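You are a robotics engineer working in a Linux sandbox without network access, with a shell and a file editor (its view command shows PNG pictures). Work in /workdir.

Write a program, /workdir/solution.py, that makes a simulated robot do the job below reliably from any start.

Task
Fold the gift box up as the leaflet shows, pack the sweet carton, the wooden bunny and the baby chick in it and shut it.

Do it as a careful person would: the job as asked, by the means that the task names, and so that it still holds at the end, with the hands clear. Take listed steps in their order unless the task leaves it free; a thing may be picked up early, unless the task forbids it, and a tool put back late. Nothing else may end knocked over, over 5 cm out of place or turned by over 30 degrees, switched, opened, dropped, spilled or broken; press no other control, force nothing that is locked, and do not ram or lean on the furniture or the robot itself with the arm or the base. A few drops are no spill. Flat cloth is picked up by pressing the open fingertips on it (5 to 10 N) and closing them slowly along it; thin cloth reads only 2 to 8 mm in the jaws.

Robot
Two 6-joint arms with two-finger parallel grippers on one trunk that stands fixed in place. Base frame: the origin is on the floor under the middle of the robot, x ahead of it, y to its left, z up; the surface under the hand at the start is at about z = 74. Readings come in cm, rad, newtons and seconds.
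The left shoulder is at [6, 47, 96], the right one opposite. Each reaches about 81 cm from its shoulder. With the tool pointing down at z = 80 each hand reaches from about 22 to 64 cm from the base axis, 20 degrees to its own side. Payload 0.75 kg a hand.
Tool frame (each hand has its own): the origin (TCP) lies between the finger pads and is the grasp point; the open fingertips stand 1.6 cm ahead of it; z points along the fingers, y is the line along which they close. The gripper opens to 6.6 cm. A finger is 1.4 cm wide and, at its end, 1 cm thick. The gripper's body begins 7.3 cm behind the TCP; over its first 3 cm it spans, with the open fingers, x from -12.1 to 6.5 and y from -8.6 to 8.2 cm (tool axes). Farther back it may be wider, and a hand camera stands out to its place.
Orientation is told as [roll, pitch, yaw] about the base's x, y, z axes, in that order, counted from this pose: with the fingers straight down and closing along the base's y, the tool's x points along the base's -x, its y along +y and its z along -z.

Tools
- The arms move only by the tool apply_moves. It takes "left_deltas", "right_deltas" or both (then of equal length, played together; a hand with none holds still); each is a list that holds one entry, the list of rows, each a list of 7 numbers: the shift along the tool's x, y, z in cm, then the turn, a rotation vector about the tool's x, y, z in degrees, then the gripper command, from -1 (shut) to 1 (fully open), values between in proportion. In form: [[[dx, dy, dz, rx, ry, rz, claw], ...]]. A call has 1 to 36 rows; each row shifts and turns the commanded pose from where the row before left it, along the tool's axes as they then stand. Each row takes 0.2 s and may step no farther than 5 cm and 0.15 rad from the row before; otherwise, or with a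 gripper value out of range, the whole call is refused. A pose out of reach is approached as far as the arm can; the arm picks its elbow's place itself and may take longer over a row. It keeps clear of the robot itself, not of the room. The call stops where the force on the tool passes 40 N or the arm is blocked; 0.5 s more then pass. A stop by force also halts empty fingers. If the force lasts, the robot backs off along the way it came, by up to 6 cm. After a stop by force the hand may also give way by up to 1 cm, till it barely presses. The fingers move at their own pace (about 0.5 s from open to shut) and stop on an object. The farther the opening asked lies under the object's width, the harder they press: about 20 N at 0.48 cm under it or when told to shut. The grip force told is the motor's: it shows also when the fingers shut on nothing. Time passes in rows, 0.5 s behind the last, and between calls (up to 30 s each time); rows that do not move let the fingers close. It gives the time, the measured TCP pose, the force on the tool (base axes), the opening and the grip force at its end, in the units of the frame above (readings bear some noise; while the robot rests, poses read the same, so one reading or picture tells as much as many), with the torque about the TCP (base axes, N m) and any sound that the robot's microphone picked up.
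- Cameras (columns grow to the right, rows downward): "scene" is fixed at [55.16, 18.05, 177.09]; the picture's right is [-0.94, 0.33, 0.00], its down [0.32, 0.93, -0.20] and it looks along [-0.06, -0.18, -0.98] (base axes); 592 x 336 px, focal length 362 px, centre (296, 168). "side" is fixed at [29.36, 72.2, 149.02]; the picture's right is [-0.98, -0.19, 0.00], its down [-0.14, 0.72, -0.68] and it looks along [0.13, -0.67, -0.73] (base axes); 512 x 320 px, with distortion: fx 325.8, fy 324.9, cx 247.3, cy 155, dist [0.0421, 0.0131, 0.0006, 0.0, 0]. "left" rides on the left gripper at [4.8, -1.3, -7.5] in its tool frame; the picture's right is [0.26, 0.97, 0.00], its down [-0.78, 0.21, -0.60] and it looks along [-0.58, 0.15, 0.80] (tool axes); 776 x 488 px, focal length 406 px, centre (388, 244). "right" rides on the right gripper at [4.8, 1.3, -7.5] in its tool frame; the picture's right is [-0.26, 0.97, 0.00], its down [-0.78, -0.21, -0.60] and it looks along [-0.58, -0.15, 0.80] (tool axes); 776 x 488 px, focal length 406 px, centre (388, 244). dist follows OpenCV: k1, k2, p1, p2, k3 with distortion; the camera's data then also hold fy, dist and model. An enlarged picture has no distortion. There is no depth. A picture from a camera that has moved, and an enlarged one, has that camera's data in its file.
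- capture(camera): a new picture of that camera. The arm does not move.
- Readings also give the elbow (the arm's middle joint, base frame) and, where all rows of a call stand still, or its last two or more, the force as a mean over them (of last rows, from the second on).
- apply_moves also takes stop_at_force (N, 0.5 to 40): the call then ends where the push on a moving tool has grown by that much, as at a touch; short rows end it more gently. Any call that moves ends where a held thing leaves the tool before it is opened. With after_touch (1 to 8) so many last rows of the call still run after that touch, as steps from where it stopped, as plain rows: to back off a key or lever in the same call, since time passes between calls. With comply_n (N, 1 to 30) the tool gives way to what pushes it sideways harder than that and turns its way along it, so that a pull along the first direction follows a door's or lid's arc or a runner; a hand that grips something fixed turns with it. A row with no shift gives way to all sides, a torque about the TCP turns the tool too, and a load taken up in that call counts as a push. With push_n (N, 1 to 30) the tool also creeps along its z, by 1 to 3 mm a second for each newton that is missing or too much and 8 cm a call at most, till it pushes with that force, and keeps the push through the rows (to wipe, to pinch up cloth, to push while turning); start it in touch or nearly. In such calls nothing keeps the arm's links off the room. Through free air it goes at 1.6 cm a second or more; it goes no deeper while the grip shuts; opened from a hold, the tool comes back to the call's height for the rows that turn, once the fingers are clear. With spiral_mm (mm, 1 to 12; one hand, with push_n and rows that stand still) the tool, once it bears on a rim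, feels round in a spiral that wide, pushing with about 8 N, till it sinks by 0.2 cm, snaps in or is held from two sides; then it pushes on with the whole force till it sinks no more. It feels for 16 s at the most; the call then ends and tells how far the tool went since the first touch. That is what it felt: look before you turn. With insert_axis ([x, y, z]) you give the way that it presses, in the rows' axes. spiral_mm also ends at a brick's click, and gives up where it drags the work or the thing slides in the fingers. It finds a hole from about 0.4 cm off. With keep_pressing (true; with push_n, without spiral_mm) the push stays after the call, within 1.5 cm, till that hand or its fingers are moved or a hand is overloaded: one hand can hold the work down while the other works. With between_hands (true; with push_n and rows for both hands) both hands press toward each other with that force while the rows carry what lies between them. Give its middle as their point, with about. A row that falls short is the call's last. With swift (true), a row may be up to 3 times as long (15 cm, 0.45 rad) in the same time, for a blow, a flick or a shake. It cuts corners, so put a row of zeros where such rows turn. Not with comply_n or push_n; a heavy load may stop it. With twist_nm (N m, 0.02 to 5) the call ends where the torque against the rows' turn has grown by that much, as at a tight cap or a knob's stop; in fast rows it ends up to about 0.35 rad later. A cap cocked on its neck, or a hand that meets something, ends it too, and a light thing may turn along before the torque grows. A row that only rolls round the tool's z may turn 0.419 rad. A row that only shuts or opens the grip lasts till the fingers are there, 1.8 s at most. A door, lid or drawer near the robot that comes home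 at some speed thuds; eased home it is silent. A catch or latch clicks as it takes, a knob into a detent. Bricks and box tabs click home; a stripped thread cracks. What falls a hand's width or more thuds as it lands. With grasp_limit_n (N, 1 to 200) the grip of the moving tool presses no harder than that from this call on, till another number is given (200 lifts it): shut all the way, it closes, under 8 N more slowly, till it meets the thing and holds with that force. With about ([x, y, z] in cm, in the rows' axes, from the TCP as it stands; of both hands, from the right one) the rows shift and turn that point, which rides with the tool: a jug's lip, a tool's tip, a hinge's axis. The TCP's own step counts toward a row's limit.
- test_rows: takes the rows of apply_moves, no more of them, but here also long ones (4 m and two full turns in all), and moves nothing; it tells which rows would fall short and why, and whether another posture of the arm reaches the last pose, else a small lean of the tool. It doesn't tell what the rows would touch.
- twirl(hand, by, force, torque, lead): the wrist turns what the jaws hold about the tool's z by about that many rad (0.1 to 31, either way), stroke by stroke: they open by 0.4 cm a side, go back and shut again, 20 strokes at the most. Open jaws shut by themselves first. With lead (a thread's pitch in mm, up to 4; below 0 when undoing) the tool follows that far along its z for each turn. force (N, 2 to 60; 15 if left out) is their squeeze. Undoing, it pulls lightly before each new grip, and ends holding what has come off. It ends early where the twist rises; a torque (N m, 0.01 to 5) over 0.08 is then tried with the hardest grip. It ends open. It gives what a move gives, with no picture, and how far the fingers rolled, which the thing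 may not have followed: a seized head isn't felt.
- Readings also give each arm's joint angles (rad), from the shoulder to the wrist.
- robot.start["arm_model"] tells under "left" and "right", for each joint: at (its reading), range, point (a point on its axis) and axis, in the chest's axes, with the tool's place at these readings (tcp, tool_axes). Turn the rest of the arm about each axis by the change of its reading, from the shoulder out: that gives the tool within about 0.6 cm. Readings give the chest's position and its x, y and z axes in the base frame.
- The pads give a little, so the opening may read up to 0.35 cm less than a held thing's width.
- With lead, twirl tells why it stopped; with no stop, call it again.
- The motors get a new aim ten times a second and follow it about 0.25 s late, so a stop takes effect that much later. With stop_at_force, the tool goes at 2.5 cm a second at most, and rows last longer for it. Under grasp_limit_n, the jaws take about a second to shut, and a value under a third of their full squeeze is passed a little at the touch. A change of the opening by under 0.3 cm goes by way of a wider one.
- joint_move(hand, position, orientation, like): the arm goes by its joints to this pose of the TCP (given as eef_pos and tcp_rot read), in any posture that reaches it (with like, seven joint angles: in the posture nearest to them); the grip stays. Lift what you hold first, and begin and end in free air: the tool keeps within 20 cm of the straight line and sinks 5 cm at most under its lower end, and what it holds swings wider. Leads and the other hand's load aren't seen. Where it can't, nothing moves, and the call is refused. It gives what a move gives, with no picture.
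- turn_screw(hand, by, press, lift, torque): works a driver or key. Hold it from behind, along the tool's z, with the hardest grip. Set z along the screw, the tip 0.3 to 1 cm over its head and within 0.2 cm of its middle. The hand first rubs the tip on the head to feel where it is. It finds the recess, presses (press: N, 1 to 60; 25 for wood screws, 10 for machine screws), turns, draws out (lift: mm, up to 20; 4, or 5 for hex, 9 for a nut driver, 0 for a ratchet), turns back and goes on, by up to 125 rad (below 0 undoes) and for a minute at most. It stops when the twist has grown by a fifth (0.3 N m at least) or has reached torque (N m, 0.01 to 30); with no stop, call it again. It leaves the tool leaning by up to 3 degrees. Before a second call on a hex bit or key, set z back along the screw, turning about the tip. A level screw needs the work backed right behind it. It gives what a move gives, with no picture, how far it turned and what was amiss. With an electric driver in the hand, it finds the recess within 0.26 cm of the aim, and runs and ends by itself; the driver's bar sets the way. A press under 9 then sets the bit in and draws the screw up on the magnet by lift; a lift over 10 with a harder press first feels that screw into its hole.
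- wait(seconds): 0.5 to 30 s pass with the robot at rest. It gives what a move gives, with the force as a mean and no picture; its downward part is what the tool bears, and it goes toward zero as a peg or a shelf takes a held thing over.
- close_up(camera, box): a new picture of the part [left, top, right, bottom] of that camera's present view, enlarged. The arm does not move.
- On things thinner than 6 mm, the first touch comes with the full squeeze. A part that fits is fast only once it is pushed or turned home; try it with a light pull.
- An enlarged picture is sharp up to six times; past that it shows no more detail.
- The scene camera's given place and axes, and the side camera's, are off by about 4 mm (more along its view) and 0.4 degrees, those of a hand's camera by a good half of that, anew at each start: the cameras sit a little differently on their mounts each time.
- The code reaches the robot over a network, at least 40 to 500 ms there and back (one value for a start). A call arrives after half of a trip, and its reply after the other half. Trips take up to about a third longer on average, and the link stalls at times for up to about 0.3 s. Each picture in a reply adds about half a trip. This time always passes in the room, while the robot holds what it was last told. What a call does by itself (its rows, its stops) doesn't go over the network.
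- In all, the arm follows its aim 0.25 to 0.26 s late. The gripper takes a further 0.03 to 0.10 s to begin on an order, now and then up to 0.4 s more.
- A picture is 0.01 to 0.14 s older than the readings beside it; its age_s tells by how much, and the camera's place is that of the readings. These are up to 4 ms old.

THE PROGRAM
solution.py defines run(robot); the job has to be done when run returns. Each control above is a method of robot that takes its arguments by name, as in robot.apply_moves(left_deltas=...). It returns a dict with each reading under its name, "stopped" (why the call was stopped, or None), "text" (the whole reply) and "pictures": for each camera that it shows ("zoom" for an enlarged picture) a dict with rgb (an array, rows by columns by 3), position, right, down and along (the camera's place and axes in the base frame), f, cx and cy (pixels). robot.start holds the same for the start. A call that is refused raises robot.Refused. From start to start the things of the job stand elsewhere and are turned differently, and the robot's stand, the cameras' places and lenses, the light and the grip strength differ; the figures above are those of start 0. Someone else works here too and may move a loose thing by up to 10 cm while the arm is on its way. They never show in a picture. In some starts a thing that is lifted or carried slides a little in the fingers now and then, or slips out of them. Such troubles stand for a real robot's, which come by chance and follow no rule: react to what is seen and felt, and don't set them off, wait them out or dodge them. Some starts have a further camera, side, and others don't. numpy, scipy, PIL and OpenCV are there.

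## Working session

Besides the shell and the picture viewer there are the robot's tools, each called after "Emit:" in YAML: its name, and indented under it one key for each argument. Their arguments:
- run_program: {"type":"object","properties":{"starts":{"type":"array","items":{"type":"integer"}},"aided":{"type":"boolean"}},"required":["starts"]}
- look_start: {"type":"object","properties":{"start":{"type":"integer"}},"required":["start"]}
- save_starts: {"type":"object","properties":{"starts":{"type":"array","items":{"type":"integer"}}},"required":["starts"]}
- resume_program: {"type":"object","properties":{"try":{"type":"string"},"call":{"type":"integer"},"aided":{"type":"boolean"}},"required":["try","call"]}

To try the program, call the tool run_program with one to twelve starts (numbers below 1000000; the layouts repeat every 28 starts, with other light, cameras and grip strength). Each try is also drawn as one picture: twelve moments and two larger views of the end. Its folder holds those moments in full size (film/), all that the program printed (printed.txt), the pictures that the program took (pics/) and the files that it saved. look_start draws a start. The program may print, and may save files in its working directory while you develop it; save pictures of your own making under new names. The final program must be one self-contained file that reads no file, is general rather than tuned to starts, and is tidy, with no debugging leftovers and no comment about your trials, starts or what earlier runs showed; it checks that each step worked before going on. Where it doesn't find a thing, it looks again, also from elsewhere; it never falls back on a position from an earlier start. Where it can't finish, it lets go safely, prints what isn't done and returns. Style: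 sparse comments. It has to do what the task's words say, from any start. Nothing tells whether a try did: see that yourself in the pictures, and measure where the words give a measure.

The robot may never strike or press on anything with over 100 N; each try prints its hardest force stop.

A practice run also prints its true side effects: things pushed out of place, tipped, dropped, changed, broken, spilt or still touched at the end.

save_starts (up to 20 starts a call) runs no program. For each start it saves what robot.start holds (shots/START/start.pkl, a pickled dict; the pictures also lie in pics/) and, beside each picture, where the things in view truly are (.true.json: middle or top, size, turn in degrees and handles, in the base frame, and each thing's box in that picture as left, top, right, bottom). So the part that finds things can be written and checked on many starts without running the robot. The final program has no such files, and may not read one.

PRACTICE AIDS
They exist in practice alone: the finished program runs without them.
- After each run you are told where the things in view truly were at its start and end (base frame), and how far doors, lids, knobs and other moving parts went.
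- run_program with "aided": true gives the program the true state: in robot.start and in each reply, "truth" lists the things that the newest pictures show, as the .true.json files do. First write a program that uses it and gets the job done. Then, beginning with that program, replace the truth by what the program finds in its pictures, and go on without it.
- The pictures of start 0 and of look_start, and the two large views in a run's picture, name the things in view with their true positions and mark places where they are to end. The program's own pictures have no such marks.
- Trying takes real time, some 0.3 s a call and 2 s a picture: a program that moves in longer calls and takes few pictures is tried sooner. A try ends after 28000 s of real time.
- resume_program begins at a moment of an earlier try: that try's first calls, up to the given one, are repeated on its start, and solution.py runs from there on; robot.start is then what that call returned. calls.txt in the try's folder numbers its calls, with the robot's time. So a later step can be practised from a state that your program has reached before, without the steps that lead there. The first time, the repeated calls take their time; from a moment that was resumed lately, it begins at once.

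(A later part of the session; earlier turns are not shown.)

```bash
cd /workdir && cat m_box.py m_room.py solution.py dev.py
```

```text
from m_core import *

# ---------------------------------------------------------------- the box
# Box frame: origin under the middle of the floor, x toward the lid, y to the left; z = 0 is the card's mid-plane.
CARD = 0.2
LONG, WIDE, HIGH = 9.07, 5.35, 6.0
LID_AT, TUCK_AT, EAR_AT, WING_AT, TOP_AT, INNER_AT = 11.35, 21.83, 8.85, 8.27, 15.07, 15.57


def mirrored(half):
    return half + [(x, -y) for x, y in half[::-1]]


def box_panels():
    """name: (parent, point on the crease, its axis, outline in the flat blank)"""
    panels = {
        "floor": (None, (0, 0), Z, mirrored([(WIDE, LONG), (-WIDE, LONG)])),
        "front": ("floor", (-WIDE, 0), Y, mirrored([(-10.24, 0.2), (-10.55, 0.8), (-11.33, 1.1), (-11.33, EAR_AT), (-WIDE, EAR_AT)])),
        "back": ("floor", (WIDE, 0), -Y, mirrored([(LID_AT, EAR_AT), (WIDE, EAR_AT)])),
        "lid": ("back", (LID_AT, 0), -Y, mirrored([(TUCK_AT, WING_AT), (LID_AT, WING_AT)])),
        "tuck": ("lid", (TUCK_AT, 0), -Y, mirrored([(27.26, 5.62), (27.1, 6.48), (26.62, 7.18), (25.92, 7.66), (25.06, 7.84), (TUCK_AT, 7.84)])),
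    }
    ear = [(11.17, EAR_AT), (11.0, 11.32), (9.57, 13.78), (5.97, 13.78), (5.58, 13.42), (5.58, EAR_AT)]
    wing = [(21.34, WING_AT), (19.49, 13.44), (15.94, 13.44), (14.63, 12.55), (13.51, 11.65), (12.62, 10.76), (12.03, 9.87), (11.7, 9.0), (11.58, WING_AT)]
    sides = [
        ("front ear", "front", EAR_AT, [(-x, y) for x, y in ear]),
        ("back ear", "back", EAR_AT, ear),
        ("wing", "lid", WING_AT, wing),
        ("outer", "floor", LONG, [(5.44, LONG), (5.44, TOP_AT), (-5.44, TOP_AT), (-5.44, LONG)]),
        ("top", "outer", TOP_AT, [(5.1, TOP_AT), (5.1, INNER_AT), (-5.1, INNER_AT), (-5.1, TOP_AT)]),
        ("inner", "top", INNER_AT, [(5.1, INNER_AT), (4.85, 21.38), (3.9, 21.38), (3.7, 21.58), (1.95, 21.58), (1.75, 21.38), (-1.75, 21.38),
                                    (-1.95, 21.58), (-3.7, 21.58), (-3.9, 21.38), (-4.85, 21.38), (-5.1, INNER_AT)]),
    ]
    for side, s in zip(HANDS, (1, -1)):
        for name, parent, at, outline in sides:
            parent = parent if parent in panels else f"{side} {parent}"
            panels[f"{side} {name}"] = (parent, (0, s * at), s * X, [(x, s * y) for x, y in outline])
    return panels


PANELS = box_panels()
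NAMES = list(PANELS)
INDEX = {name: i for i, name in enumerate(NAMES)}
GRID = 20  # cells a cm in the map of the flat blank


def flat_map():
    labels = np.full((44 * GRID, 48 * GRID), -1, np.int32)
    for i, (_, _, _, outline) in enumerate(PANELS.values()):
        corners = ((np.array(outline) + [14, 24]) * GRID - 0.5)[:, ::-1]
        cv2.fillPoly(labels, [np.round(corners * 16).astype(np.int32)], i, shift=4)
    return labels


LABELS = flat_map()


def label_at(x, y):
    i = np.clip(((x + 14) * GRID).astype(int), 0, LABELS.shape[0] - 1)
    j = np.clip(((y + 24) * GRID).astype(int), 0, LABELS.shape[1] - 1)
    return LABELS[i, j]


def edge_samples(step=0.45):
    """Points along the panels' edges: panel, place, direction and outward normal, in the flat blank."""
    out = []
    for i, (_, _, _, outline) in enumerate(PANELS.values()):
        poly = np.c_[outline, np.zeros(len(outline))]
        sign = np.sign(np.cross(poly, np.roll(poly, -1, 0))[:, 2].sum())
        for a, b in zip(poly, np.roll(poly, -1, 0)):
            length = np.linalg.norm(b - a)
            n = int((length - 0.4) / step)
            for s in 0.2 + (np.arange(n) + 0.5) / max(n, 1) * (length - 0.4):
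                t = (b - a) / length
                out.append((i, a + s * t, t, sign * np.cross(t, Z)))
    return [np.array(column) for column in zip(*out)]


EDGE_PANEL, EDGE_AT, EDGE_ALONG, EDGE_OUT = edge_samples()


class Box:
    """state: x, y, yaw, then the fold of each crease; angles in degrees."""

    def __init__(self, state):
        self.state = np.array(state, float)
        n = len(NAMES)
        self.R, self.t = np.empty((n, 3, 3)), np.empty((n, 3))
        self.R[0], self.t[0] = turn(Z, state[2]), [state[0], state[1], TABLE + CARD / 2]
        for i in range(1, n):
            parent, at, axis, _ = PANELS[NAMES[i]]
            k, at = INDEX[parent], np.array([*at, 0.0])
            self.R[i] = self.R[k] @ turn(axis, state[2 + i])
            self.t[i] = self.t[k] + (self.R[k] - self.R[i]) @ at

    def __getitem__(self, name):
        return self.state[2 + INDEX[name]]

    def folded(self, folds):
        state = self.state.copy()
        for name, angle in folds.items():
            state[2 + INDEX[name]] = angle
        return box_of(tuple(state))

    def point(self, p, panel="floor"):
        i = INDEX[panel]
        return np.asarray(p, float) @ self.R[i].T + self.t[i]

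    def vector(self, v, panel="floor"):
        return np.asarray(v, float) @ self.R[INDEX[panel]].T

    def local(self, p, panel="floor"):
        i = INDEX[panel]
        return (np.asarray(p, float) - self.t[i]) @ self.R[i]

    def edges(self, k, lift):
        R = self.R[EDGE_PANEL[k]]
        return np.einsum("nij,nj->ni", R, EDGE_AT[k]) + R[:, :, 2] * lift[:, None] + self.t[EDGE_PANEL[k]]

    def cast(self, origin, rays, panels=None):
        """The first panel that each ray meets (-1 for none) and how far along the ray it lies."""
        label, depth = np.full(len(rays), -1), np.full(len(rays), np.inf)
        for i in range(len(NAMES)) if panels is None else panels:
            o, d = (origin - self.t[i]) @ self.R[i], rays @ self.R[i]
            s = np.clip(-o[2] / (d[:, 2] + 1e-12), -1e4, 1e4)
            hit = (label_at(o[0] + s * d[:, 0], o[1] + s * d[:, 1]) == i) & (s > 0) & (s < depth)
            label[hit], depth[hit] = i, s[hit]
        return label, depth


@lru_cache(500)
def box_of(state):
    return Box(state)


def flat_box(x, y, yaw):
    return Box(np.r_[x, y, yaw, np.zeros(len(NAMES) - 1)])
from m_box import *

# ---------------------------------------------------------------- clearance
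PLATFORM_EDGE, PLATFORM_TOP = 17.0, 83.0


def gap_of(grip):
    return 3.3 * (grip + 1)


def grip_of(gap):
    return gap / 3.3 - 1


@cache
def hand_blocks(grip):
    """The gripper's half y > 0 as blocks in the frame of its fingertips: middles and half sizes. The first four are a finger."""
    g = gap_of(grip) / 2
    spans = [(-w, w, g, g + t, near, far) for w, t, near, far in [(0.7, 1.0, 0, 2.5), (1.5, 1.6, 2.5, 4.5), (2.3, 2.5, 4.5, 7), (2.9, 2.5, 7, 9)]]
    spans += [(-3, 3, -8.6, 8.6, 8.9, 12), (3, 6.5, -3, 3, 8.5, 11.5), (-12.3, -3, -2.8, 2.8, 10.5, 16), (-3.2, 3.2, -3.5, 3.5, 12, 24)]
    spans = np.array(spans, np.float32).reshape(-1, 3, 2) * np.float32([[1], [1], [-1]])
    return spans.mean(2), np.abs(spans[:, :, 1] - spans[:, :, 0]) / 2


@cache
def hand_points(grip):
    points = []
    for middle, half in zip(*hand_blocks(grip)):
        grid = np.stack(np.meshgrid(*[np.linspace(-1, 1, 2 + int(h)) for h in half]), -1).reshape(-1, 3)
        points.append(middle + grid[np.abs(grid).max(1) == 1] * half)
    points = np.concatenate(points)
    points = points[points[:, 1] >= 0]
    return np.r_[points, points * [1, -1, 1]]


def panel_points():
    x, y = (a.ravel() for a in np.meshgrid(np.arange(-10.5, 28, 1.5), np.arange(-21, 22, 1.5)))
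    label = label_at(x, y)
    return np.r_[label[label >= 0], EDGE_PANEL[::2]], np.r_[np.c_[x, y, 0 * x][label >= 0], EDGE_AT[::2]]


SPOT_PANEL, SPOT_AT = panel_points()


def box_cloud(box, touched=()):
    """Points on the card, each with the first block of the hand that has to keep off it."""
    first = np.where(np.isin(SPOT_PANEL, [INDEX[name] for name in touched]), 3, 0)
    return np.c_[np.einsum("nij,nj->ni", box.R[SPOT_PANEL], SPOT_AT) + box.t[SPOT_PANEL], first].astype(np.float32)


def arm_cloud(arm, p, R, grip):
    elbow, wrist = arm.posture(p, R)[2], p - arm.hand * R[:, 2]
    ring = 3.2 * np.array([(np.cos(a), np.sin(a), 0) for a in np.arange(8) * np.pi / 4]) @ tool_axes(wrist - elbow, Z + 0.01 * X).T
    points = np.r_[hand_points(grip) @ R.T + p, (np.linspace(elbow, wrist, 12)[:, None] + ring).reshape(-1, 3)]
    return np.c_[points, np.zeros(len(points))].astype(np.float32)


def clearance(arm, p, R, grip, cloud, elbow):
    """How near the hand and the forearm come to these points and the platform, and the hand behind its tips to the table."""
    middle, half = hand_blocks(grip)
    local = np.float32(R.T) @ cloud[:, :3].T - np.float32(R.T @ p)[:, None]
    x, y, z = local
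    close = x * x + y * y + (z + 11) ** 2 < 280
    d = np.abs(np.array([x[close], np.abs(y[close]), z[close]]) - middle[:, :, None]) - half[:, :, None]
    d = np.sqrt((np.maximum(d, 0) ** 2).sum(1)) + np.minimum(d.max(1), 0)
    near = d[np.arange(len(d))[:, None] >= cloud[close, 3]].min(initial=5.0)
    low = p + (middle * [1, 0, 1]) @ R.T - (half + middle * Y) @ np.abs(R.T)
    near = min(near, low[1:, 2].min() - TABLE)
    if (np.maximum(low[:, 0] - PLATFORM_EDGE, low[:, 2] - PLATFORM_TOP) < 2).any():
        out = hand_points(grip) @ R.T + p - [PLATFORM_EDGE, 0, PLATFORM_TOP]
        near = min(near, np.maximum(out[:, 0], out[:, 2]).min())
    link = np.float32(R.T @ (elbow - p) + arm.hand * Z)
    z = z + np.float32(arm.hand)
    t = np.clip((x * link[0] + y * link[1] + z * link[2]) / (link @ link), 0, 1)
    return float(min(near, np.sqrt(((x - t * link[0]) ** 2 + (y - t * link[1]) ** 2 + (z - t * link[2]) ** 2).min(initial=1e4)) - 4.0))
import sys; sys.path.insert(0,'/workdir')
from m_task import *
@wrap
def run(robot,H):
    M=H['M']=restore(robot,'007_start5/ck_28.pkl',Folder)
    M.look()
    for _ in range(3):
        M.box=flat_box(*M.box.state[:3])
        M.lift_back('left');M.look(back=15)
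        if M.box['back']>9: break
    M.bend_back('left',88);M.look(back=45);M.unhold('right');ckpt(M)
    assert M.box['back']>35
    M.bend_back('left',138);M.look(back=80);M.unhold('right');M.park('right');M.carry('left',40.5,10,0);M.look();ckpt(M)
    for i in range(2):
        M.lift_front('left',True);M.look()
    for i in range(3):
        M.lift_front('left');M.look(front=50)
        if M.box['front']>30: break
    M.unhold('right');ckpt(M)
    M.bend_back('left',155);M.look(back=86)
    M.bend_front('left',147);M.look(front=88);M.unhold('right');ckpt(M)
    assert M.box['front']>70
    M.fold_ear('left','back',148);M.look(left_back_ear=88)
    M.fold_ear('left','front',152);M.look(left_front_ear=90);M.unhold('right');M.park('right');ckpt(M)
    M.fold_ear('right','back',148);M.look(right_back_ear=88)
    M.fold_ear('right','front',152);M.look(right_front_ear=90)
    M.unhold('left');M.park('left');M.park('right');M.look();ckpt(M);M.shot('side','scene')
    M.fold_side('right');M.look();M.unhold('left');M.park('left');M.park('right');M.look();M.shot('side','scene')
import pickle, numpy as np, time
np.set_printoptions(precision=2,suppress=True,linewidth=200)
class Spy:
    def __init__(s,robot,n=0):
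        s.r=robot;s.start=robot.start;s.Refused=robot.Refused;s.n=n;s.log=[];s.truth={}
        s.take(robot.start)
    def take(s,r):
        for t in r.get('truth') or []: s.truth[t['name']]=t
    def __getattr__(s,k):
        if k.startswith('__'): raise AttributeError(k)
        def f(**a):
            s.n+=1
            r=getattr(s.r,k)(**a); s.take(r)
            s.log.append((s.n,k,a,{x:y for x,y in r.items() if x not in('pictures',)}))
            return r
        return f
def ckpt(M,name=''):
    rb=M.robot;M.robot=None;rp=M.reply;M.reply=None
    pickle.dump((M,rb.n),open(f'ck_{rb.n}.pkl','wb'));M.robot=rb;M.reply=rp
    print('CKPT',name,rb.n)
def restore(robot,path,cls=None):
    M,n=pickle.load(open('/workdir/runs/'+path,'rb'));M.robot=Spy(robot,n);M.reply=robot.start
    for a in M.arms.values():
        if not hasattr(a,'push'): a.push=np.zeros(3)
        if not hasattr(a,'doubt'): a.doubt=np.tile(np.diag([0.002, 0.005]) ** 2, (6, 1, 1))
    for a in M.arms.values(): a.measure()
    if not hasattr(M,'things') or M.things.shape[1]==3: M.things=np.zeros((0,4),np.float32)
    if not hasattr(M,'holding'): M.holding={}
    if cls: M.__class__=cls
    return M
import builtins
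def log(*a,**k):
    with open('log.txt','a') as f: print(*a,file=f,**k)
def ang(M,*names):
    T=M.robot.truth
    key=lambda n:'gift box '+{'front':'front wall','back':'back wall','tuck':'tuck flap'}.get(n,n.replace('outer','outer wall').replace('inner','inner wall').replace('top','wall top').replace('wing','lid wing'))
    return ' '.join(f"{n}={T[key(n)]['now']:.0f}" if key(n) in T else f'{n}=?' for n in names)
def boxs(M):
    t=M.robot.truth.get('gift box');return t and f"box{t['centre']} {t['yaw']+90:.0f} t{t['tilt']}"
def wrap(f):
    def run(robot):
        import traceback
        H={}
        try: f(robot,H)
        except Exception: print(traceback.format_exc()[-900:])
        finally:
            if 'M' in H: ckpt(H['M'],'end'); pickle.dump(H['M'].robot.log,open('calls.pkl','wb'))
    return run

def upright(R,h):
    """the one of the two half turns about z that is nearer to the arm's natural roll"""
    nat=np.array([-.64,.77 if h=='left' else -.77,0])
    return R if R[:,0]@nat-R[2,0]*0>0 else R@np.diag([-1,-1,1])
class Ex:
    def __init__(s,M): s.M=M
    def P(s,x,y,z): return s.M.box.point([x,y,z-.1])
    def A(s,al,x):
        from m_core import unit
        z=unit(s.M.box.vector(al));x=s.M.box.vector(x);x=unit(x-z*(z@x));return np.column_stack([x,np.cross(z,x),z])
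    def st(s,tag,*n,h='lr'):
        M=s.M;o=[]
        for k,a in M.arms.items():
            if k[0] in h:o+=[k[0].upper(),M.box.local(a.pose[0])+[0,0,.1],a.force.round(0)]
        log(M.robot.n,tag,*o,ang(M,*n),boxs(M),(M.reply.get('stopped') or '')[:90])

def tkey(n): return 'gift box '+{'front':'front wall','back':'back wall','tuck':'tuck flap'}.get(n,n.replace('outer','outer wall').replace('inner','inner wall').replace('top','wall top').replace('wing','lid wing'))
def true_box(M):
    from m_box import Box,NAMES
    T=M.robot.truth;b=T['gift box'];yaw=b['yaw']+90
    return Box([*b['centre'][:2],yaw]+[T[tkey(n)]['now'] if tkey(n) in T else 0 for n in NAMES[1:]])
def short(M):
    T=M.robot.truth;g=lambda n:f"{T[tkey(n)]['now']:.0f}" if tkey(n) in T else '?'
    b=T.get('gift box',{})
    return f"F{g('front')} B{g('back')} L{g('lid')} T{g('tuck')} "+' '.join(h[0]+':e'+g(h+' front ear')+','+g(h+' back ear')+' s'+g(h+' outer')+','+g(h+' top')+','+g(h+' inner')+' w'+g(h+' wing') for h in('left','right'))+f" {b.get('centre')} {b.get('yaw',0)+90:.0f} t{b.get('tilt')}"
```

```bash
cd /workdir && cat m_core.py m_cal.py m_vision.py; cat lg
```

```text
import math
from functools import cache, lru_cache

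import cv2
import numpy as np
from scipy.ndimage import map_coordinates
from scipy.optimize import least_squares
from scipy.spatial.transform import Rotation

TABLE = 74.0
HANDS = ("left", "right")
TIP = 1.6  # fingertips ahead of the TCP
X, Y, Z = np.eye(3)
DOWN = np.diag([-1.0, 1.0, -1.0])
JOINTS = [0, 1, 3, 4, 5, 6]
LAG = np.array([4.4, 11.4, 8.7, 5.0, 3.3, 6.5]) / 1000  # joint friction, as the angle by which a joint trails
GIVE = np.array([12.0, 3.5, 5.0, 40.0, 9.0, 40.0]) / 1000  # rad for each N m
SAG = np.array([0.0, 1.8, 2.8, 0.0, 0.8, 0.0]) / 1000


class Failed(Exception):
    pass


def unit(v):
    v = np.asarray(v, float)
    return v / np.linalg.norm(v, axis=-1, keepdims=True)


def rot(v):
    return cv2.Rodrigues(np.asarray(v, float))[0]


def turn(axis, degrees):
    return rot(np.asarray(axis, float) * np.radians(degrees))


def rotvec(R):
    return Rotation.from_matrix(R).as_rotvec()


def from_rpy(rpy):
    return Rotation.from_euler("xyz", rpy).as_matrix() @ DOWN


def cross(a, b):
    return np.array([a[1] * b[2] - a[2] * b[1], a[2] * b[0] - a[0] * b[2], a[0] * b[1] - a[1] * b[0]])


def tool_axes(along, closing):
    z = along / math.hypot(*along)
    x = cross(closing, z)
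    x = x / math.hypot(*x)
    return np.array([x, cross(z, x), z]).T


class Arm:
    """Kinematics of one arm. True poses are those of the fingertips, with the joints' offsets added."""

    def __init__(self, name, start):
        m = start["arm_model"][name]
        chest = np.array([0.0, 0.0, round(start["chest position"][2], 1)])
        self.name = name
        self.at = np.array(m["at"])[JOINTS]
        self.points = np.array(m["point"])[JOINTS] + chest
        self.axes = unit(np.array(m["axis"])[JOINTS])
        self.limits = np.array(m["range"])[JOINTS]
        self.R = Rotation.from_matrix(np.array(m["tool_axes"]).T).as_matrix()
        self.tip = np.array(m["tcp"]) + chest + TIP * self.R[:, 2]
        self.offset = np.zeros(6)
        self.measure()
        self.lag, self.sag = LAG.copy(), SAG.copy()
        self.doubt = np.tile(np.diag([0.002, 0.005]) ** 2, (6, 1, 1))
        self.grip = 1.0
        self.read(start)
        self.reset()
        cam = start["pictures"][name]
        axes = self.raw[1].T @ np.column_stack([cam["right"], cam["down"], cam["along"]])
        self.told_mount = np.array([4.8, -1.3 if name == "left" else 1.3, -7.5 - TIP]), Rotation.from_matrix(axes).as_matrix()
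        self.mount = self.told_mount

    def measure(self):
        tip, _, P, A = self.chain(np.zeros(6))
        self.shoulder, self.sense = P[1], np.sign(A[0, 2])
        self.upper, self.fore, self.hand = (np.linalg.norm(v) for v in (P[2] - P[1], P[4] - P[2], tip - P[4]))
        self.crook = math.atan2(*(P[2] - P[1])[::2])

    def read(self, r):
        n = self.name
        R = from_rpy(r[n + "_tcp_rot"])
        self.raw = (np.array(r[n + "_eef_pos"]) + TIP * R[:, 2], R)
        self.q = self.ik(*self.raw, np.array(r[n + "_joint angles"])[JOINTS])[0]
        self.gap = r[n + "_finger_gap"]
        self.force = np.array(r[n + "_force"])

    def reset(self):
        self.sent = self.raw
        self.lead = np.zeros(6)
        self.q_goal = self.q.copy()
        self.push = np.zeros(3)

    def learn(self, travel):
        """Corrects each joint's lag and sag by where a move through free air has left it."""
        miss = np.clip(self.q - self.q_goal, -0.015, 0.015)
        for j in range(6) if abs(self.q[4]) > 0.35 else (0, 1, 2, 4):
            self.doubt[j, 1, 1] += (0.004 * min(travel, 1.0)) ** 2
            h = np.array([-self.lead[j] / self.lag[j], 1.0])
            gain = self.doubt[j] @ h / (h @ self.doubt[j] @ h + 0.002 ** 2)
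            self.lag[j] = max(self.lag[j] + gain[0] * miss[j], 0.001)
            self.sag[j] += gain[1] * miss[j]
            self.doubt[j] -= np.outer(gain, h @ self.doubt[j])

    def give(self, q, force):
        p, _, P, A = self.chain(q)
        return GIVE * (np.cross(A, p - P) @ force) / 100

    def chain(self, q):
        R, t, P, A = np.eye(3), np.zeros(3), np.empty((6, 3)), np.empty((6, 3))
        for i in range(6):
            P[i], A[i] = R @ self.points[i] + t, R @ self.axes[i]
            R = R @ rot(self.axes[i] * (q[i] - self.at[i]))
            t = P[i] - R @ self.points[i]
        return R @ self.tip + t, R @ self.R, P, A

    def fk(self, q):
        return self.chain(q)[:2]

    def ik(self, p, R, q):
        q = np.array(q, float)
        for _ in range(25):
            p0, R0, P, A = self.chain(q)
            e = np.r_[p - p0, 20 * cv2.Rodrigues(R @ R0.T)[0].ravel()]
            if np.abs(e).max() < 2e-3:
                break
            J = np.vstack([np.cross(A, p0 - P).T, 20 * A.T])
            d = J.T @ np.linalg.solve(J @ J.T + 0.05 * np.eye(6), e)
            q = np.clip(q + d * min(1.0, 0.4 / np.abs(d).max()), *self.limits.T)
        return q, np.abs(e).max()

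    def posture(self, p, R):
        """Joint angles for this pose with the elbow up and the wrist bent down, how far it is out of reach, and the elbow."""
        x, y, z = p - self.hand * R[:, 2] - self.shoulder
        r, heading, a, b = math.hypot(x, y), math.atan2(y, x), self.upper, self.fore
        bend = math.acos(min(max((r * r + z * z - a * a - b * b) / (2 * a * b), -1), 1))
        rise = math.atan2(r, z) - math.atan2(b * math.sin(bend), a + b * math.cos(bend))
        ch, sh, c, s = math.cos(heading), math.sin(heading), math.cos(rise + bend), math.sin(rise + bend)
        W = np.array([[ch * c, sh * c, -s], [-sh, ch, 0], [ch * s, sh * s, c]]) @ R
        q = np.array([self.sense * heading, rise - self.crook, bend + self.crook, self.sense * math.atan2(W[1, 2], W[0, 2]),
                      math.acos(min(W[2, 2], 1)), self.sense * math.atan2(W[2, 1], -W[2, 0])])
        elbow = self.shoulder + a * np.array([ch * math.sin(rise), sh * math.sin(rise), math.cos(rise)])
        return q, max(math.hypot(r, z) - a - b, 0), elbow

    @property
    def pose(self):
        return self.fk(self.q + self.offset)

    @property
    def goal(self):
        return self.fk(self.q_goal + self.offset)

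    def camera(self, q=None):
        p, R = self.fk((self.q if q is None else q) + self.offset)
        return p + R @ self.mount[0], R @ self.mount[1]
from m_vision import *
from m_motion import *

# ---------------------------------------------------------------- calibration



def pose_error(a, b):
    return np.r_[a[0] - b[0], cv2.Rodrigues(a[1] @ b[1].T)[0].ravel()]


def adjust(arms, fixed, sightings):
    """Fits the joints' offsets, the cameras' mounts and the blank's places to camera poses seen in the blank's frame.

    A sighting is (camera, joint readings, number of the blank's place, box as assumed, pose, covariance)."""
    places = sorted({s[2] for s in sightings})
    first = [next(s[3] for s in sightings if s[2] == k).state[:3] for k in places]
    cameras = list(HANDS) + list(fixed)
    noise = np.diag([0.03] * 3 + [0.001] * 3) ** 2
    whiten = [np.linalg.inv(np.linalg.cholesky(s[5] + noise)) for s in sightings]
    spread = np.r_[np.tile([0.02, 0.02, 0.03, 0.06, 0.06, 0.06], 2), np.tile([0.15] * 3 + [0.004] * 3, 2),
                   np.tile([0.5] * 3 + [0.007] * 3, len(fixed)), np.tile([5, 5, 10], len(places))]

    def parts(x):
        x = x * spread
        n = 12 + 6 * len(cameras)
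        return dict(zip(HANDS, x[:12].reshape(2, 6))), dict(zip(cameras, x[12:n].reshape(-1, 6))), x[n:].reshape(-1, 3) + first

    def residuals(x):
        offsets, mounts, blanks = parts(x)
        out = []
        for (name, q, k, box, seen, _), W in zip(sightings, whiten):
            if name in arms:
                p, R = arms[name].fk(q + offsets[name])
                mount = shifted(arms[name].told_mount, mounts[name])
                p, R = p + R @ mount[0], R @ mount[1]
            else:
                p, R = shifted(fixed[name], mounts[name])
            bx, by, yaw = blanks[places.index(k)]
            back = turn(Z, box.state[2] - yaw)
            out.append(W @ pose_error((back @ (p - [bx, by, 0]) + [*box.state[:2], 0], back @ R), seen))
        return np.r_[np.concatenate(out), x]

    fit = least_squares(residuals, np.zeros(len(spread)))
    fit = least_squares(residuals, fit.x, loss="soft_l1", f_scale=2.0)
    offsets, mounts, blanks = parts(fit.x)
    for h, arm in arms.items():
        arm.offset = offsets[h]
        arm.mount = shifted(arm.told_mount, mounts[h])
    misses = np.linalg.norm(fit.fun[:6 * len(sightings)].reshape(-1, 6), axis=1)
    return {name: shifted(fixed[name], mounts[name]) for name in fixed}, flat_box(*blanks[-1]), misses, mounts


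class Eyes(Motion):
    def __init__(self, robot):
        super().__init__(robot)
        self.told = {name: told_pose(pic) for name, pic in robot.start["pictures"].items() if name not in HANDS}
        self.lenses = {name: View(robot.start["pictures"][name]) for name in self.told}
        self.fixed = dict(self.told)
        self.sightings = []
        self.place = 0
        self.box = None

    def picture(self, name):
        pic = self.call("capture", camera=name)["pictures"][name]
        return View(pic, self.arms[name].camera() if name in HANDS else self.fixed[name])

    def zoom(self, name, points, margin=6):
        """An enlarged picture of a fixed camera that holds these points, or None if they are out of its view."""
        lens = self.lenses[name]
        uv = lens.project(points, self.fixed[name])
        lo, hi = uv.min(0) - margin, uv.max(0) + margin
        span = lens.size * np.clip(((hi - lo) / lens.size).max(), 1 / 6, 1)
        if ((lo + hi) / 2 < 0).any() or ((lo + hi) / 2 > lens.size).any():
            return None
        lo = np.clip((lo + hi - span) / 2, 0, lens.size - span)
        pic = self.call("close_up", camera=name, box=[int(round(v)) for v in (*lo, *(lo + span))])["pictures"]["zoom"]
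        return View(pic, self.fixed[name])

    def park_pose(self, h):
        return np.array([29, SIDE[h] * 50, 100.0]), turn(Z, -SIDE[h] * 20) @ DOWN

    def sight(self, name):
        view = self.picture(name) if name in HANDS else self.zoom(name, self.box.point(EDGE_AT))
        found = view and locate_camera(view, self.box, 100 if name in HANDS else 20)
        if found:
            self.sightings.append((name, self.arms[name].q.copy() if name in HANDS else None, self.place, self.box, *found))
        return bool(found)

    def viewpoint(self, h, yaw, lean, roll, distance):
        """A pose from which the hand's camera looks at the blank's middle."""
        arm, s = self.arms[h], SIDE[h]
        R = turn(Z, -s * yaw) @ turn(Y, -lean) @ turn(X, -s * roll) @ DOWN
        aim = R @ arm.mount[1] @ unit([0, -0.15, 1])
        p = self.box.point([5, 0, 0]) - distance * aim - R @ arm.mount[0]
        return p + Z * max(0, TABLE + 12 - p[2]), R, 1.0

    def calibrate(self):
        for h in HANDS:
            arm = self.arms[h]
            for spec in ((45, -10, 0, 33), (10, -15, 25, 33), (45, 10, 15, 30), (85, 5, -10, 33), (110, -15, -25, 33), (60, -25, -25, 30), (30, -20, -15, 36), (0, 5, 30, 30)):
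                p, R, g = self.viewpoint(h, *spec)
                if arm.ik(p, R, arm.q + arm.offset)[1] > 0.01 or np.linalg.norm(p - 19.5 * R[:, 2] - arm.points[1]) > 58:
                    print('skip', h, spec)
                    continue
                self.move(**{h: [(p, R, g)]})
                print(h, spec, p, self.sight(h), arm.pose[0] - arm.goal[0], (arm.q - arm.q_goal) * 1000, arm.lead * 1000)
            self.move(**{h: [self.park_pose(h)]})
        self.fixed, self.box, misses, mounts = adjust(self.arms, self.told, self.sightings)
        print(misses, self.box.state[:3], [np.degrees(a.offset) for a in self.arms.values()], {k: (v[:3], np.degrees(v[3:])) for k, v in mounts.items()})
from m_box import *

# ---------------------------------------------------------------- pictures


def sample(image, uv, outside=0.0):
    return map_coordinates(image, [uv[..., 1] - 0.5, uv[..., 0] - 0.5], order=1, cval=outside)


class View:
    def __init__(self, picture, pose=None):
        self.rgb = picture["rgb"]
        self.f, self.centre = picture["f"], np.array([picture["cx"], picture["cy"]])
        self.size = np.array(self.rgb.shape[1::-1])
        self.p, self.R = pose or told_pose(picture)
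        smooth = cv2.GaussianBlur(self.rgb.astype(np.float32), (0, 0), 0.8)
        r, g, b = np.moveaxis(smooth, 2, 0)
        self.smooth = smooth
        self.magenta = r + b - 2 * g
        self.light = np.log(g + 8)
        lr, lb = np.log((r + 6) / (g + 6)), np.log((b + 6) / (g + 6))
        self.pink = ((lr + lb > 0.17) & (lr > 0.1) & (r > 45)).astype(np.float32)
        self.wood = ((lb < -0.13) & (lr + lb < 0.1) & (r > 50)).astype(np.float32)

    def project(self, P, pose=None):
        p, R = pose or (self.p, self.R)
        d = (np.asarray(P, float) - p) @ R
        return self.centre + self.f * d[..., :2] / np.maximum(d[..., 2:], 0.1)

    def rays(self, uv):
        d = (np.asarray(uv, float) - self.centre) / self.f
        return np.concatenate([d, np.ones_like(d[..., :1])], -1) @ self.R.T

    def on_level(self, uv, z):
        d = self.rays(uv)
        return self.p + d * (z - self.p[2]) / d[..., 2:]


def told_pose(picture):
    axes = np.column_stack([picture["right"], picture["down"], picture["along"]])
    return np.array(picture["position"], float), Rotation.from_matrix(axes).as_matrix()


def shifted(pose, d):
    return pose[0] + d[:3], rot(d[3:]) @ pose[1]


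def find_blank(view):
    """Matches the flat blank's shape to the pink on the table. Gives the box and the share of it that is seen."""
    cells = 2
    gx, gy = np.meshgrid(np.arange(-20, 100, 1 / cells), np.arange(-70, 80, 1 / cells), indexing="ij")
    uv = view.project(np.dstack([gx, gy, np.full(gx.shape, TABLE + CARD)]))
    pink, wood = sample(view.pink, uv), sample(view.wood, uv)
    tx, ty = np.meshgrid(*[np.arange(-30 * cells, 30 * cells + 1) / cells] * 2, indexing="ij")
    best = (-np.inf,)
    for yaw in range(-180, 180, 3):
        c, s = np.cos(np.radians(yaw)), np.sin(np.radians(yaw))
        shape = (label_at(c * tx + s * ty, c * ty - s * tx) >= 0).astype(np.float32)
        score = cv2.matchTemplate(pink - wood, shape, cv2.TM_CCORR) / shape.sum()
        i, j = np.unravel_index(score.argmax(), score.shape)
        if score[i, j] > best[0]:
            best = (score[i, j], gx[i, j] + 30, gy[i, j] + 30, yaw)
    return flat_box(*best[1:]), best[0]


def seen_edges(view, box):
    """The box's edge points in sight: index, side of the card, pixel, outward normal, what lies beyond."""
    k = np.arange(len(EDGE_AT))
    R = box.R[EDGE_PANEL]
    P = box.edges(k, np.zeros(len(k)))
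    along, out = np.einsum("nij,nj->ni", R, EDGE_ALONG), np.einsum("nij,nj->ni", R, EDGE_OUT)
    u = view.project(P)
    t = view.project(P + 0.01 * along) - u
    n = unit(np.c_[t[:, 1], -t[:, 0]] + 1e-12)
    n *= np.where(((view.project(P + 0.01 * out) - u) * n).sum(1) < 0, -1, 1)[:, None]
    lift = CARD / 2 * np.sign(((view.project(P + 0.01 * R[:, :, 2]) - u) * n).sum(1))
    lift = np.where(LIFT, lift, CARD / 2 * np.sign(((view.p - P) * R[:, :, 2]).sum(1)))
    depth = (P - view.p) @ view.R[:, 2]
    reach = (0.3 * view.f / np.maximum(depth, 1))[:, None]
    first = box.cast(view.p, view.rays(u - 0.3 * reach * n))[1]
    inside = box.cast(view.p, view.rays(u - reach * n))[0]
    beyond = box.cast(view.p, view.rays(u + reach * n))[0]
    ok = (depth > 3) & (first > depth - 0.5) & (inside >= 0) & (u > 4).all(1) & (u < view.size - 4).all(1)
    ok &= np.linalg.norm(t, axis=1) > 0.3 * 0.01 * view.f / np.maximum(depth, 1)
    k, lift = k[ok], lift[ok]
    return k, lift, view.project(box.edges(k, lift)), n[ok], beyond[ok]


LIFT = True


def nearest_step(strength, t, reach):
    """Where along each line the strongest step lies, near ones preferred."""
    j = (strength * np.exp(-0.5 * (t / reach) ** 2)).argmax(1)
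    w = np.where(np.abs(np.arange(len(t)) - j[:, None]) <= 2, np.maximum(strength, 0) ** 2, 0)
    return w @ t / (w.sum(1) + 1e-9), strength[np.arange(len(j)), j] > 0


def outline_points(view, u, n, reach, beyond):
    t = np.arange(-reach - 3, reach + 3.01, 0.5)
    line = u[:, None] + n[:, None] * t[:, None]
    pink, other, m = sample(view.pink, line), sample(beyond, line), sample(view.magenta, line)
    strength = np.where((pink[:, :-12] > 0.9) & (other[:, 12:] > 0.9), m[:, 4:-8] - m[:, 8:-4], 0)
    d, ok = nearest_step(strength, t[6:-6], reach)
    return u + n * d[:, None], ok


def locate_camera(view, box, search):
    """Fits the camera's pose to the flat blank. Gives the pose and its covariance, or None."""
    told = (view.p, view.R)
    d = np.zeros(6)
    flat = np.flatnonzero(label_at(*(EDGE_AT + 0.9 * EDGE_OUT).T[:2]) < 0)
    if search:
        score = cv2.GaussianBlur(view.pink - view.wood, (0, 0), 4)
        inner, outer = (box.point(EDGE_AT[flat[::2]] + s * EDGE_OUT[flat[::2]]) for s in (-0.9, 0.9))
        shifts = np.stack(np.meshgrid(*[np.arange(-search, search + 1, 5)] * 2), -1).reshape(-1, 1, 2)
        best = -np.inf
        for roll in np.radians(np.arange(-10, 11, 2.5)):
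            for ahead in (-2, 0, 2):
                trial = np.r_[ahead * view.R[:, 2], roll * view.R[:, 2]]
                pose = shifted(told, trial)
                s = (sample(score, view.project(inner, pose) + shifts) - sample(score, view.project(outer, pose) + shifts)).sum(1)
                if s.max() > best:
                    best, (du, dv) = s.max(), shifts[s.argmax(), 0] / view.f
                    d = trial + np.r_[0, 0, 0, dv * view.R[:, 0] - du * view.R[:, 1]]
    for reach in (20, 16, 12, 8, 5, 3, 3):
        view.p, view.R = shifted(told, d)
        k, lift, u, n, _ = seen_edges(view, box)
        target, ok = outline_points(view, u, n, reach, view.wood)
        ok &= np.isin(k, flat)
        if ok.sum() < 40:
            return None
        P, target, n = box.edges(k[ok], lift[ok]), target[ok], n[ok]
        fit = least_squares(lambda d: np.r_[((view.project(P, shifted(told, d)) - target) * n).sum(1), 0.1 * d[:3]],
                            d, loss="cauchy", f_scale=max(0.5, reach / 6))
        d = fit.x
    if np.median(np.abs(fit.fun)) > 0.5 or np.percentile(np.abs(fit.fun), 85) > 1.2:
        return None
    view.p, view.R = shifted(told, d)
    view.quality = (int(ok.sum()), np.median(np.abs(fit.fun)).round(3))
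    return (view.p, view.R), 0.4 ** 2 * np.linalg.inv(fit.jac.T @ fit.jac)
#!/bin/bash
d=$(ls -d /workdir/runs/* | tail -1); n=$(basename $d | cut -c1-3)
for r in /workdir/runs/${n}_*; do echo $r; cat $r/log.txt | cut -c1-${1:-220}; done; date +%T
```

```bash
cd /workdir && ./lg 170 | grep -v chose | sed -n 1,200p | tail -45
```

```text
68 hold [ -0.   -18.41   0.66] e [-0.    0.09  0.06] [-5. -2. 19.] q4 0.5 F0 B43 L1 T1 l:e0,0 s0,-0,0 w0 r:e0,0 s-0,-0,0 w0 [34.8, 8.2, 74.1] 0 t0  
70 over [-8.17  5.03 11.49] e [0.35 0.03 0.3 ] [ 1. -0.  1.] q4 0.5 F0 B43 L7 T1 l:e0,0 s0,-0,0 w0 r:e1,-0 s-0,-1,1 w0 [34.8, 8.2, 74.1] 1 t0  
71 held [-8.32  5.07 11.34] e [0.21 0.07 0.15] [ 1. -0.  2.] q4 0.5 F0 B43 L7 T1 l:e0,0 s0,-0,0 w0 r:e1,-1 s-0,-1,1 w0 [34.8, 8.2, 74.1] 1 t0  
73 off [12.74 11.15 16.28] e [0.12 0.15 0.01] [ 4. -2. -1.] q4 1.0 F0 B79 L1 T1 l:e0,-1 s0,-0,0 w0 r:e1,-1 s-0,-1,1 w0 [34.8, 8.2, 74.1] 1 t0  
79 pinched [ 8.5   4.84 17.25] e [-0.02 -0.16 -0.04] [-3.  1.  0.] q4 1.0 F0 B80 L1 T0 l:e0,-1 s0,0,0 w0 r:e1,-1 s0,-1,0 w0 [34.9, 8.2, 74.1] 0 t0  
80 carried [14.28  6.68 19.97] e [-0.06  0.13 -0.32] [-4.  1.  0.] q4 1.2 F0 B72 L0 T-0 l:e0,-1 s0,0,0 w0 r:e1,-1 s0,-1,0 w0 [40.9, 10.3, 75.9] 0 t9  
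81 off [15.03 12.31 20.97] e [-0.03  0.04 -0.28] [ 0. -0. -3.] q4 1.3 F0 B78 L0 T0 l:e0,-1 s0,0,0 w0 r:e1,-1 s0,-1,0 w0 [40.8, 10.2, 74.1] 0 t0  
86 hold [ 1.17 -3.05  0.78] e [-0.43  0.45 -0.11] [ 3.  5. 16.] q4 0.4 F0 B78 L0 T0 l:e0,-1 s0,0,0 w0 r:e1,-1 s0,-0,0 w0 [40.8, 10.2, 74.1] 0 t0  
91 down [-13.13   3.21   0.12] e [-0.08  0.1   0.  ] [-2.  1. 12.] q4 0.5 F0 B78 L0 T0 l:e0,-1 s0,0,0 w0 r:e1,-1 s0,-0,0 w0 [40.8, 10.2, 74.1] 0 t0  
92 met [-13.07   3.19   0.12] e [-0.62  0.08 -0.  ] [-8.  6. 10.] q4 0.5 F0 B78 L0 T0 l:e0,-1 s0,0,0 w0 r:e1,-1 s0,-0,0 w0 [40.8, 10.2, 74.1] 0 t0  
93 caught [-12.2    3.22   0.24] e [0.65 0.1  0.12] [ 0. -0. -2.] q4 0.5 F0 B78 L0 T0 l:e0,-1 s0,0,0 w0 r:e1,-1 s0,-0,0 w0 [40.8, 10.2, 74.1] 0 t0  
94 42 [-9.7   3.43  3.38] e [0.9  0.32 0.23] [ 0.  1. -2.] q4 0.3 F0 B78 L0 T0 l:e0,-1 s0,0,0 w0 r:e1,-1 s0,-0,0 w0 [40.8, 10.2, 74.1] 0 t0  
101 down [-13.03   3.16   0.14] e [0.02 0.01 0.02] [1. 1. 9.] q4 0.5 F0 B78 L0 T0 l:e0,-1 s0,0,0 w0 r:e1,-1 s0,-0,0 w0 [40.8, 10.2, 74.1] 0 t0  
102 met [-13.     3.17   0.12] e [-0.55  0.02 -0.02] [-5.  3.  8.] q4 0.5 F0 B78 L0 T0 l:e0,-1 s0,0,0 w0 r:e1,-1 s0,-0,0 w0 [40.8, 10.2, 74.1] 0 t0  
103 caught [-12.2    3.3    0.23] e [0.65 0.14 0.09] [ 2. -2. -3.] q4 0.5 F0 B78 L0 T0 l:e0,-1 s0,0,0 w0 r:e1,-1 s0,-0,0 w0 [40.8, 10.2, 74.1] 0 t0  
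104 42 [-9.74  3.58  3.3 ] e [0.87 0.42 0.13] [ 0. -0. -3.] q4 0.4 F0 B78 L0 T0 l:e0,-1 s0,0,0 w0 r:e1,-1 s0,-0,0 w0 [40.8, 10.2, 74.1] 0 t0  
112 down [-13.04   3.11   0.12] e [ 0.01 -0.05  0.  ] [-2.  2.  8.] q4 0.5 F0 B78 L0 T0 l:e0,-1 s0,0,0 w0 r:e1,-1 s0,-0,0 w0 [40.8, 10.2, 74.1] 0 t0  
113 met [-13.02   3.1    0.11] e [-0.57 -0.05 -0.01] [-6.  6.  9.] q4 0.5 F0 B78 L0 T0 l:e0,-1 s0,0,0 w0 r:e1,-1 s0,-0,0 w0 [40.8, 10.2, 74.1] 0 t0  
114 caught [-12.11   3.23   0.21] e [0.74 0.07 0.09] [ 1. -3. -3.] q4 0.5 F0 B78 L0 T0 l:e0,-1 s0,0,0 w0 r:e1,-1 s0,-0,0 w0 [40.8, 10.2, 74.1] 0 t0  
115 42 [-9.78  3.46  3.35] e [0.82 0.3  0.21] [-0. -0. -3.] q4 0.4 F0 B78 L0 T0 l:e0,-1 s0,0,0 w0 r:e1,-1 s0,-0,0 w0 [40.8, 10.2, 74.1] 0 t0  
116 over [-6.14  3.29  4.38] e [-0.01  0.14 -0.17] [-2.  4.  0.] q4 0.4 F0 B78 L0 T0 l:e0,-1 s0,0,0 w0 r:e1,-1 s0,-0,0 w0 [40.8, 10.2, 74.1] 0 t0  
117 held [-6.08  3.22  4.41] e [ 0.05  0.06 -0.14] [-1.  2.  1.] q4 0.4 F0 B78 L0 T0 l:e0,-1 s0,0,0 w0 r:e1,-1 s0,-0,0 w0 [40.8, 10.2, 74.1] 0 t0  
119 off [-9.39  3.61  7.03] e [ 0.11 -0.01  0.03] [ 2. -2. -2.] q4 0.5 F0 B78 L0 T0 l:e0,-1 s0,0,0 w0 r:e1,-1 s0,-0,0 w0 [40.8, 10.2, 74.1] 0 t0  
123 down [-13.12   3.08   0.13] e [-0.07 -0.08  0.02] [-2.  2. 11.] q4 0.5 F0 B78 L0 T0 l:e0,-1 s0,0,0 w0 r:e1,-1 s0,-0,0 w0 [40.8, 10.2, 74.1] 0 t0  
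124 met [-13.     3.06   0.14] e [-0.55 -0.1   0.01] [-6.  4.  5.] q4 0.5 F0 B78 L0 T0 l:e0,-1 s0,0,0 w0 r:e1,-1 s0,-0,0 w0 [40.8, 10.2, 74.1] 0 t0  
125 caught [-12.13   3.17   0.21] e [0.72 0.02 0.08] [ 0. -2. -2.] q4 0.5 F0 B78 L0 T0 l:e0,-1 s0,0,0 w0 r:e1,-1 s0,-0,0 w0 [40.8, 10.2, 74.1] 0 t0  
126 42 [-9.77  3.39  3.4 ] e [0.83 0.23 0.24] [ 0. -0. -3.] q4 0.4 F0 B78 L0 T0 l:e0,-1 s0,0,0 w0 r:e1,-1 s0,-0,0 w0 [40.8, 10.2, 74.1] 0 t0  
127 over [-6.23  3.21  4.43] e [-0.11  0.05 -0.14] [-3.  2.  1.] q4 0.4 F0 B78 L0 T0 l:e0,-1 s0,0,0 w0 r:e1,-1 s0,-0,0 w0 [40.8, 10.2, 74.1] 0 t0  
128 held [-6.16  3.18  4.45] e [-0.03  0.02 -0.11] [-2.  3.  0.] q4 0.4 F0 B78 L0 T0 l:e0,-1 s0,0,0 w0 r:e1,-1 s0,-0,0 w0 [40.8, 10.2, 74.1] 0 t0  
130 off [-9.34  3.64  7.03] e [0.16 0.02 0.03] [ 2. -3. -2.] q4 0.5 F0 B78 L0 T0 l:e0,-1 s0,0,0 w0 r:e1,-1 s0,-0,0 w0 [40.8, 10.2, 74.1] 0 t0  
134 down [-13.03   3.02   0.13] e [ 0.03 -0.14  0.01] [-1.  3.  9.] q4 0.5 F0 B78 L0 T0 l:e0,-1 s0,0,0 w0 r:e1,-1 s0,-0,0 w0 [40.8, 10.2, 74.1] 0 t0  
135 met [-13.03   3.01   0.13] e [-0.58 -0.15  0.  ] [-6.  5.  7.] q4 0.5 F0 B78 L0 T0 l:e0,-1 s0,0,0 w0 r:e1,-1 s0,-0,0 w0 [40.8, 10.2, 74.1] 0 t0  
136 caught [-12.1    3.21   0.28] e [0.76 0.05 0.15] [ 2. -3. -2.] q4 0.5 F0 B78 L0 T0 l:e0,-1 s0,0,0 w0 r:e1,-1 s0,-0,0 w0 [40.8, 10.2, 74.1] 0 t0  
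137 42 [-9.89  3.32  3.39] e [0.72 0.16 0.24] [-0. -0. -2.] q4 0.3 F1 B78 L0 T0 l:e0,-1 s0,0,0 w0 r:e1,-1 s0,-0,0 w0 [40.8, 10.2, 74.1] 0 t0  
138 over [-6.29  3.29  4.4 ] e [-0.16  0.13 -0.16] [-2.  2.  1.] q4 0.4 F1 B78 L0 T0 l:e0,-1 s0,0,0 w0 r:e1,-1 s0,-0,0 w0 [40.8, 10.2, 74.1] 0 t0  
139 held [-6.18  3.18  4.4 ] e [-0.05  0.02 -0.16] [-1.  2.  1.] q4 0.4 F1 B78 L0 T0 l:e0,-1 s0,0,0 w0 r:e1,-1 s0,-0,0 w0 [40.8, 10.2, 74.1] 0 t0  
141 off [-9.41  3.6   7.05] e [ 0.09 -0.02  0.05] [ 2. -3. -2.] q4 0.5 F1 B78 L0 T0 l:e0,-1 s0,0,0 w0 r:e1,-1 s0,-0,0 w0 [40.8, 10.2, 74.1] 0 t0  
146 hold [ -0.02 -18.49   0.65] e [-0.02  0.01  0.05] [-2. -2. 18.] q4 0.6 F1 B77 L0 T0 l:e0,-1 s0,0,0 w0 r:e1,-1 s-0,-0,0 w0 [41.0, 9.7, 74.1] 0 t0  
148 over [-10.89   4.77   7.13] e [ 0.3  -0.23  0.48] [2. 0. 2.] q4 0.5 F1 B77 L24 T2 l:e0,-1 s0,0,0 w0 r:e1,-3 s-0,-0,1 w0 [40.9, 9.7, 74.1] 0 t0  
149 held [-11.08   4.82   6.94] e [ 0.11 -0.18  0.29] [0. 1. 2.] q4 0.5 F1 B77 L24 T2 l:e0,-1 s0,0,0 w0 r:e1,-6 s-0,-0,1 w0 [40.9, 9.7, 74.1] 0 t0  
151 off [ 9.73 11.07 17.23] e [ 0.1   0.07 -0.07] [ 4. -1. -2.] q4 1.1 F1 B77 L11 T2 l:e0,-1 s0,0,0 w0 r:e1,-1 s-0,-0,1 w0 [40.9, 9.7, 74.1] 0 t0  
155 over [-1.62  1.13  2.64] e [-0.01  0.27 -0.52] [-4.  3.  0.] q4 0.9 F0 B86 L11 T2 l:e0,-1 s0,0,0 w0 r:e1,-1 s-0,-0,1 w0 [40.9, 9.7, 74.1] 0 t0  
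156 held [-1.45  1.    2.63] e [ 0.16  0.14 -0.53] [-2.  2.  1.] q4 0.9 F0 B86 L11 T2 l:e0,-1 s0,0,0 w0 r:e1,-1 s-0,-1,1 w0 [40.9, 9.7, 74.1] 0 t0  
158 off [-8.35  0.89  3.48] e [ 0.14  0.03 -0.45] [ 1. -4. -0.] q4 0.8 F0 B86 L11 T2 l:e0,-1 s0,0,0 w0 r:e1,-1 s-0,-1,1 w0 [40.9, 9.7, 74.1] 0 t0  
11:54:42
```

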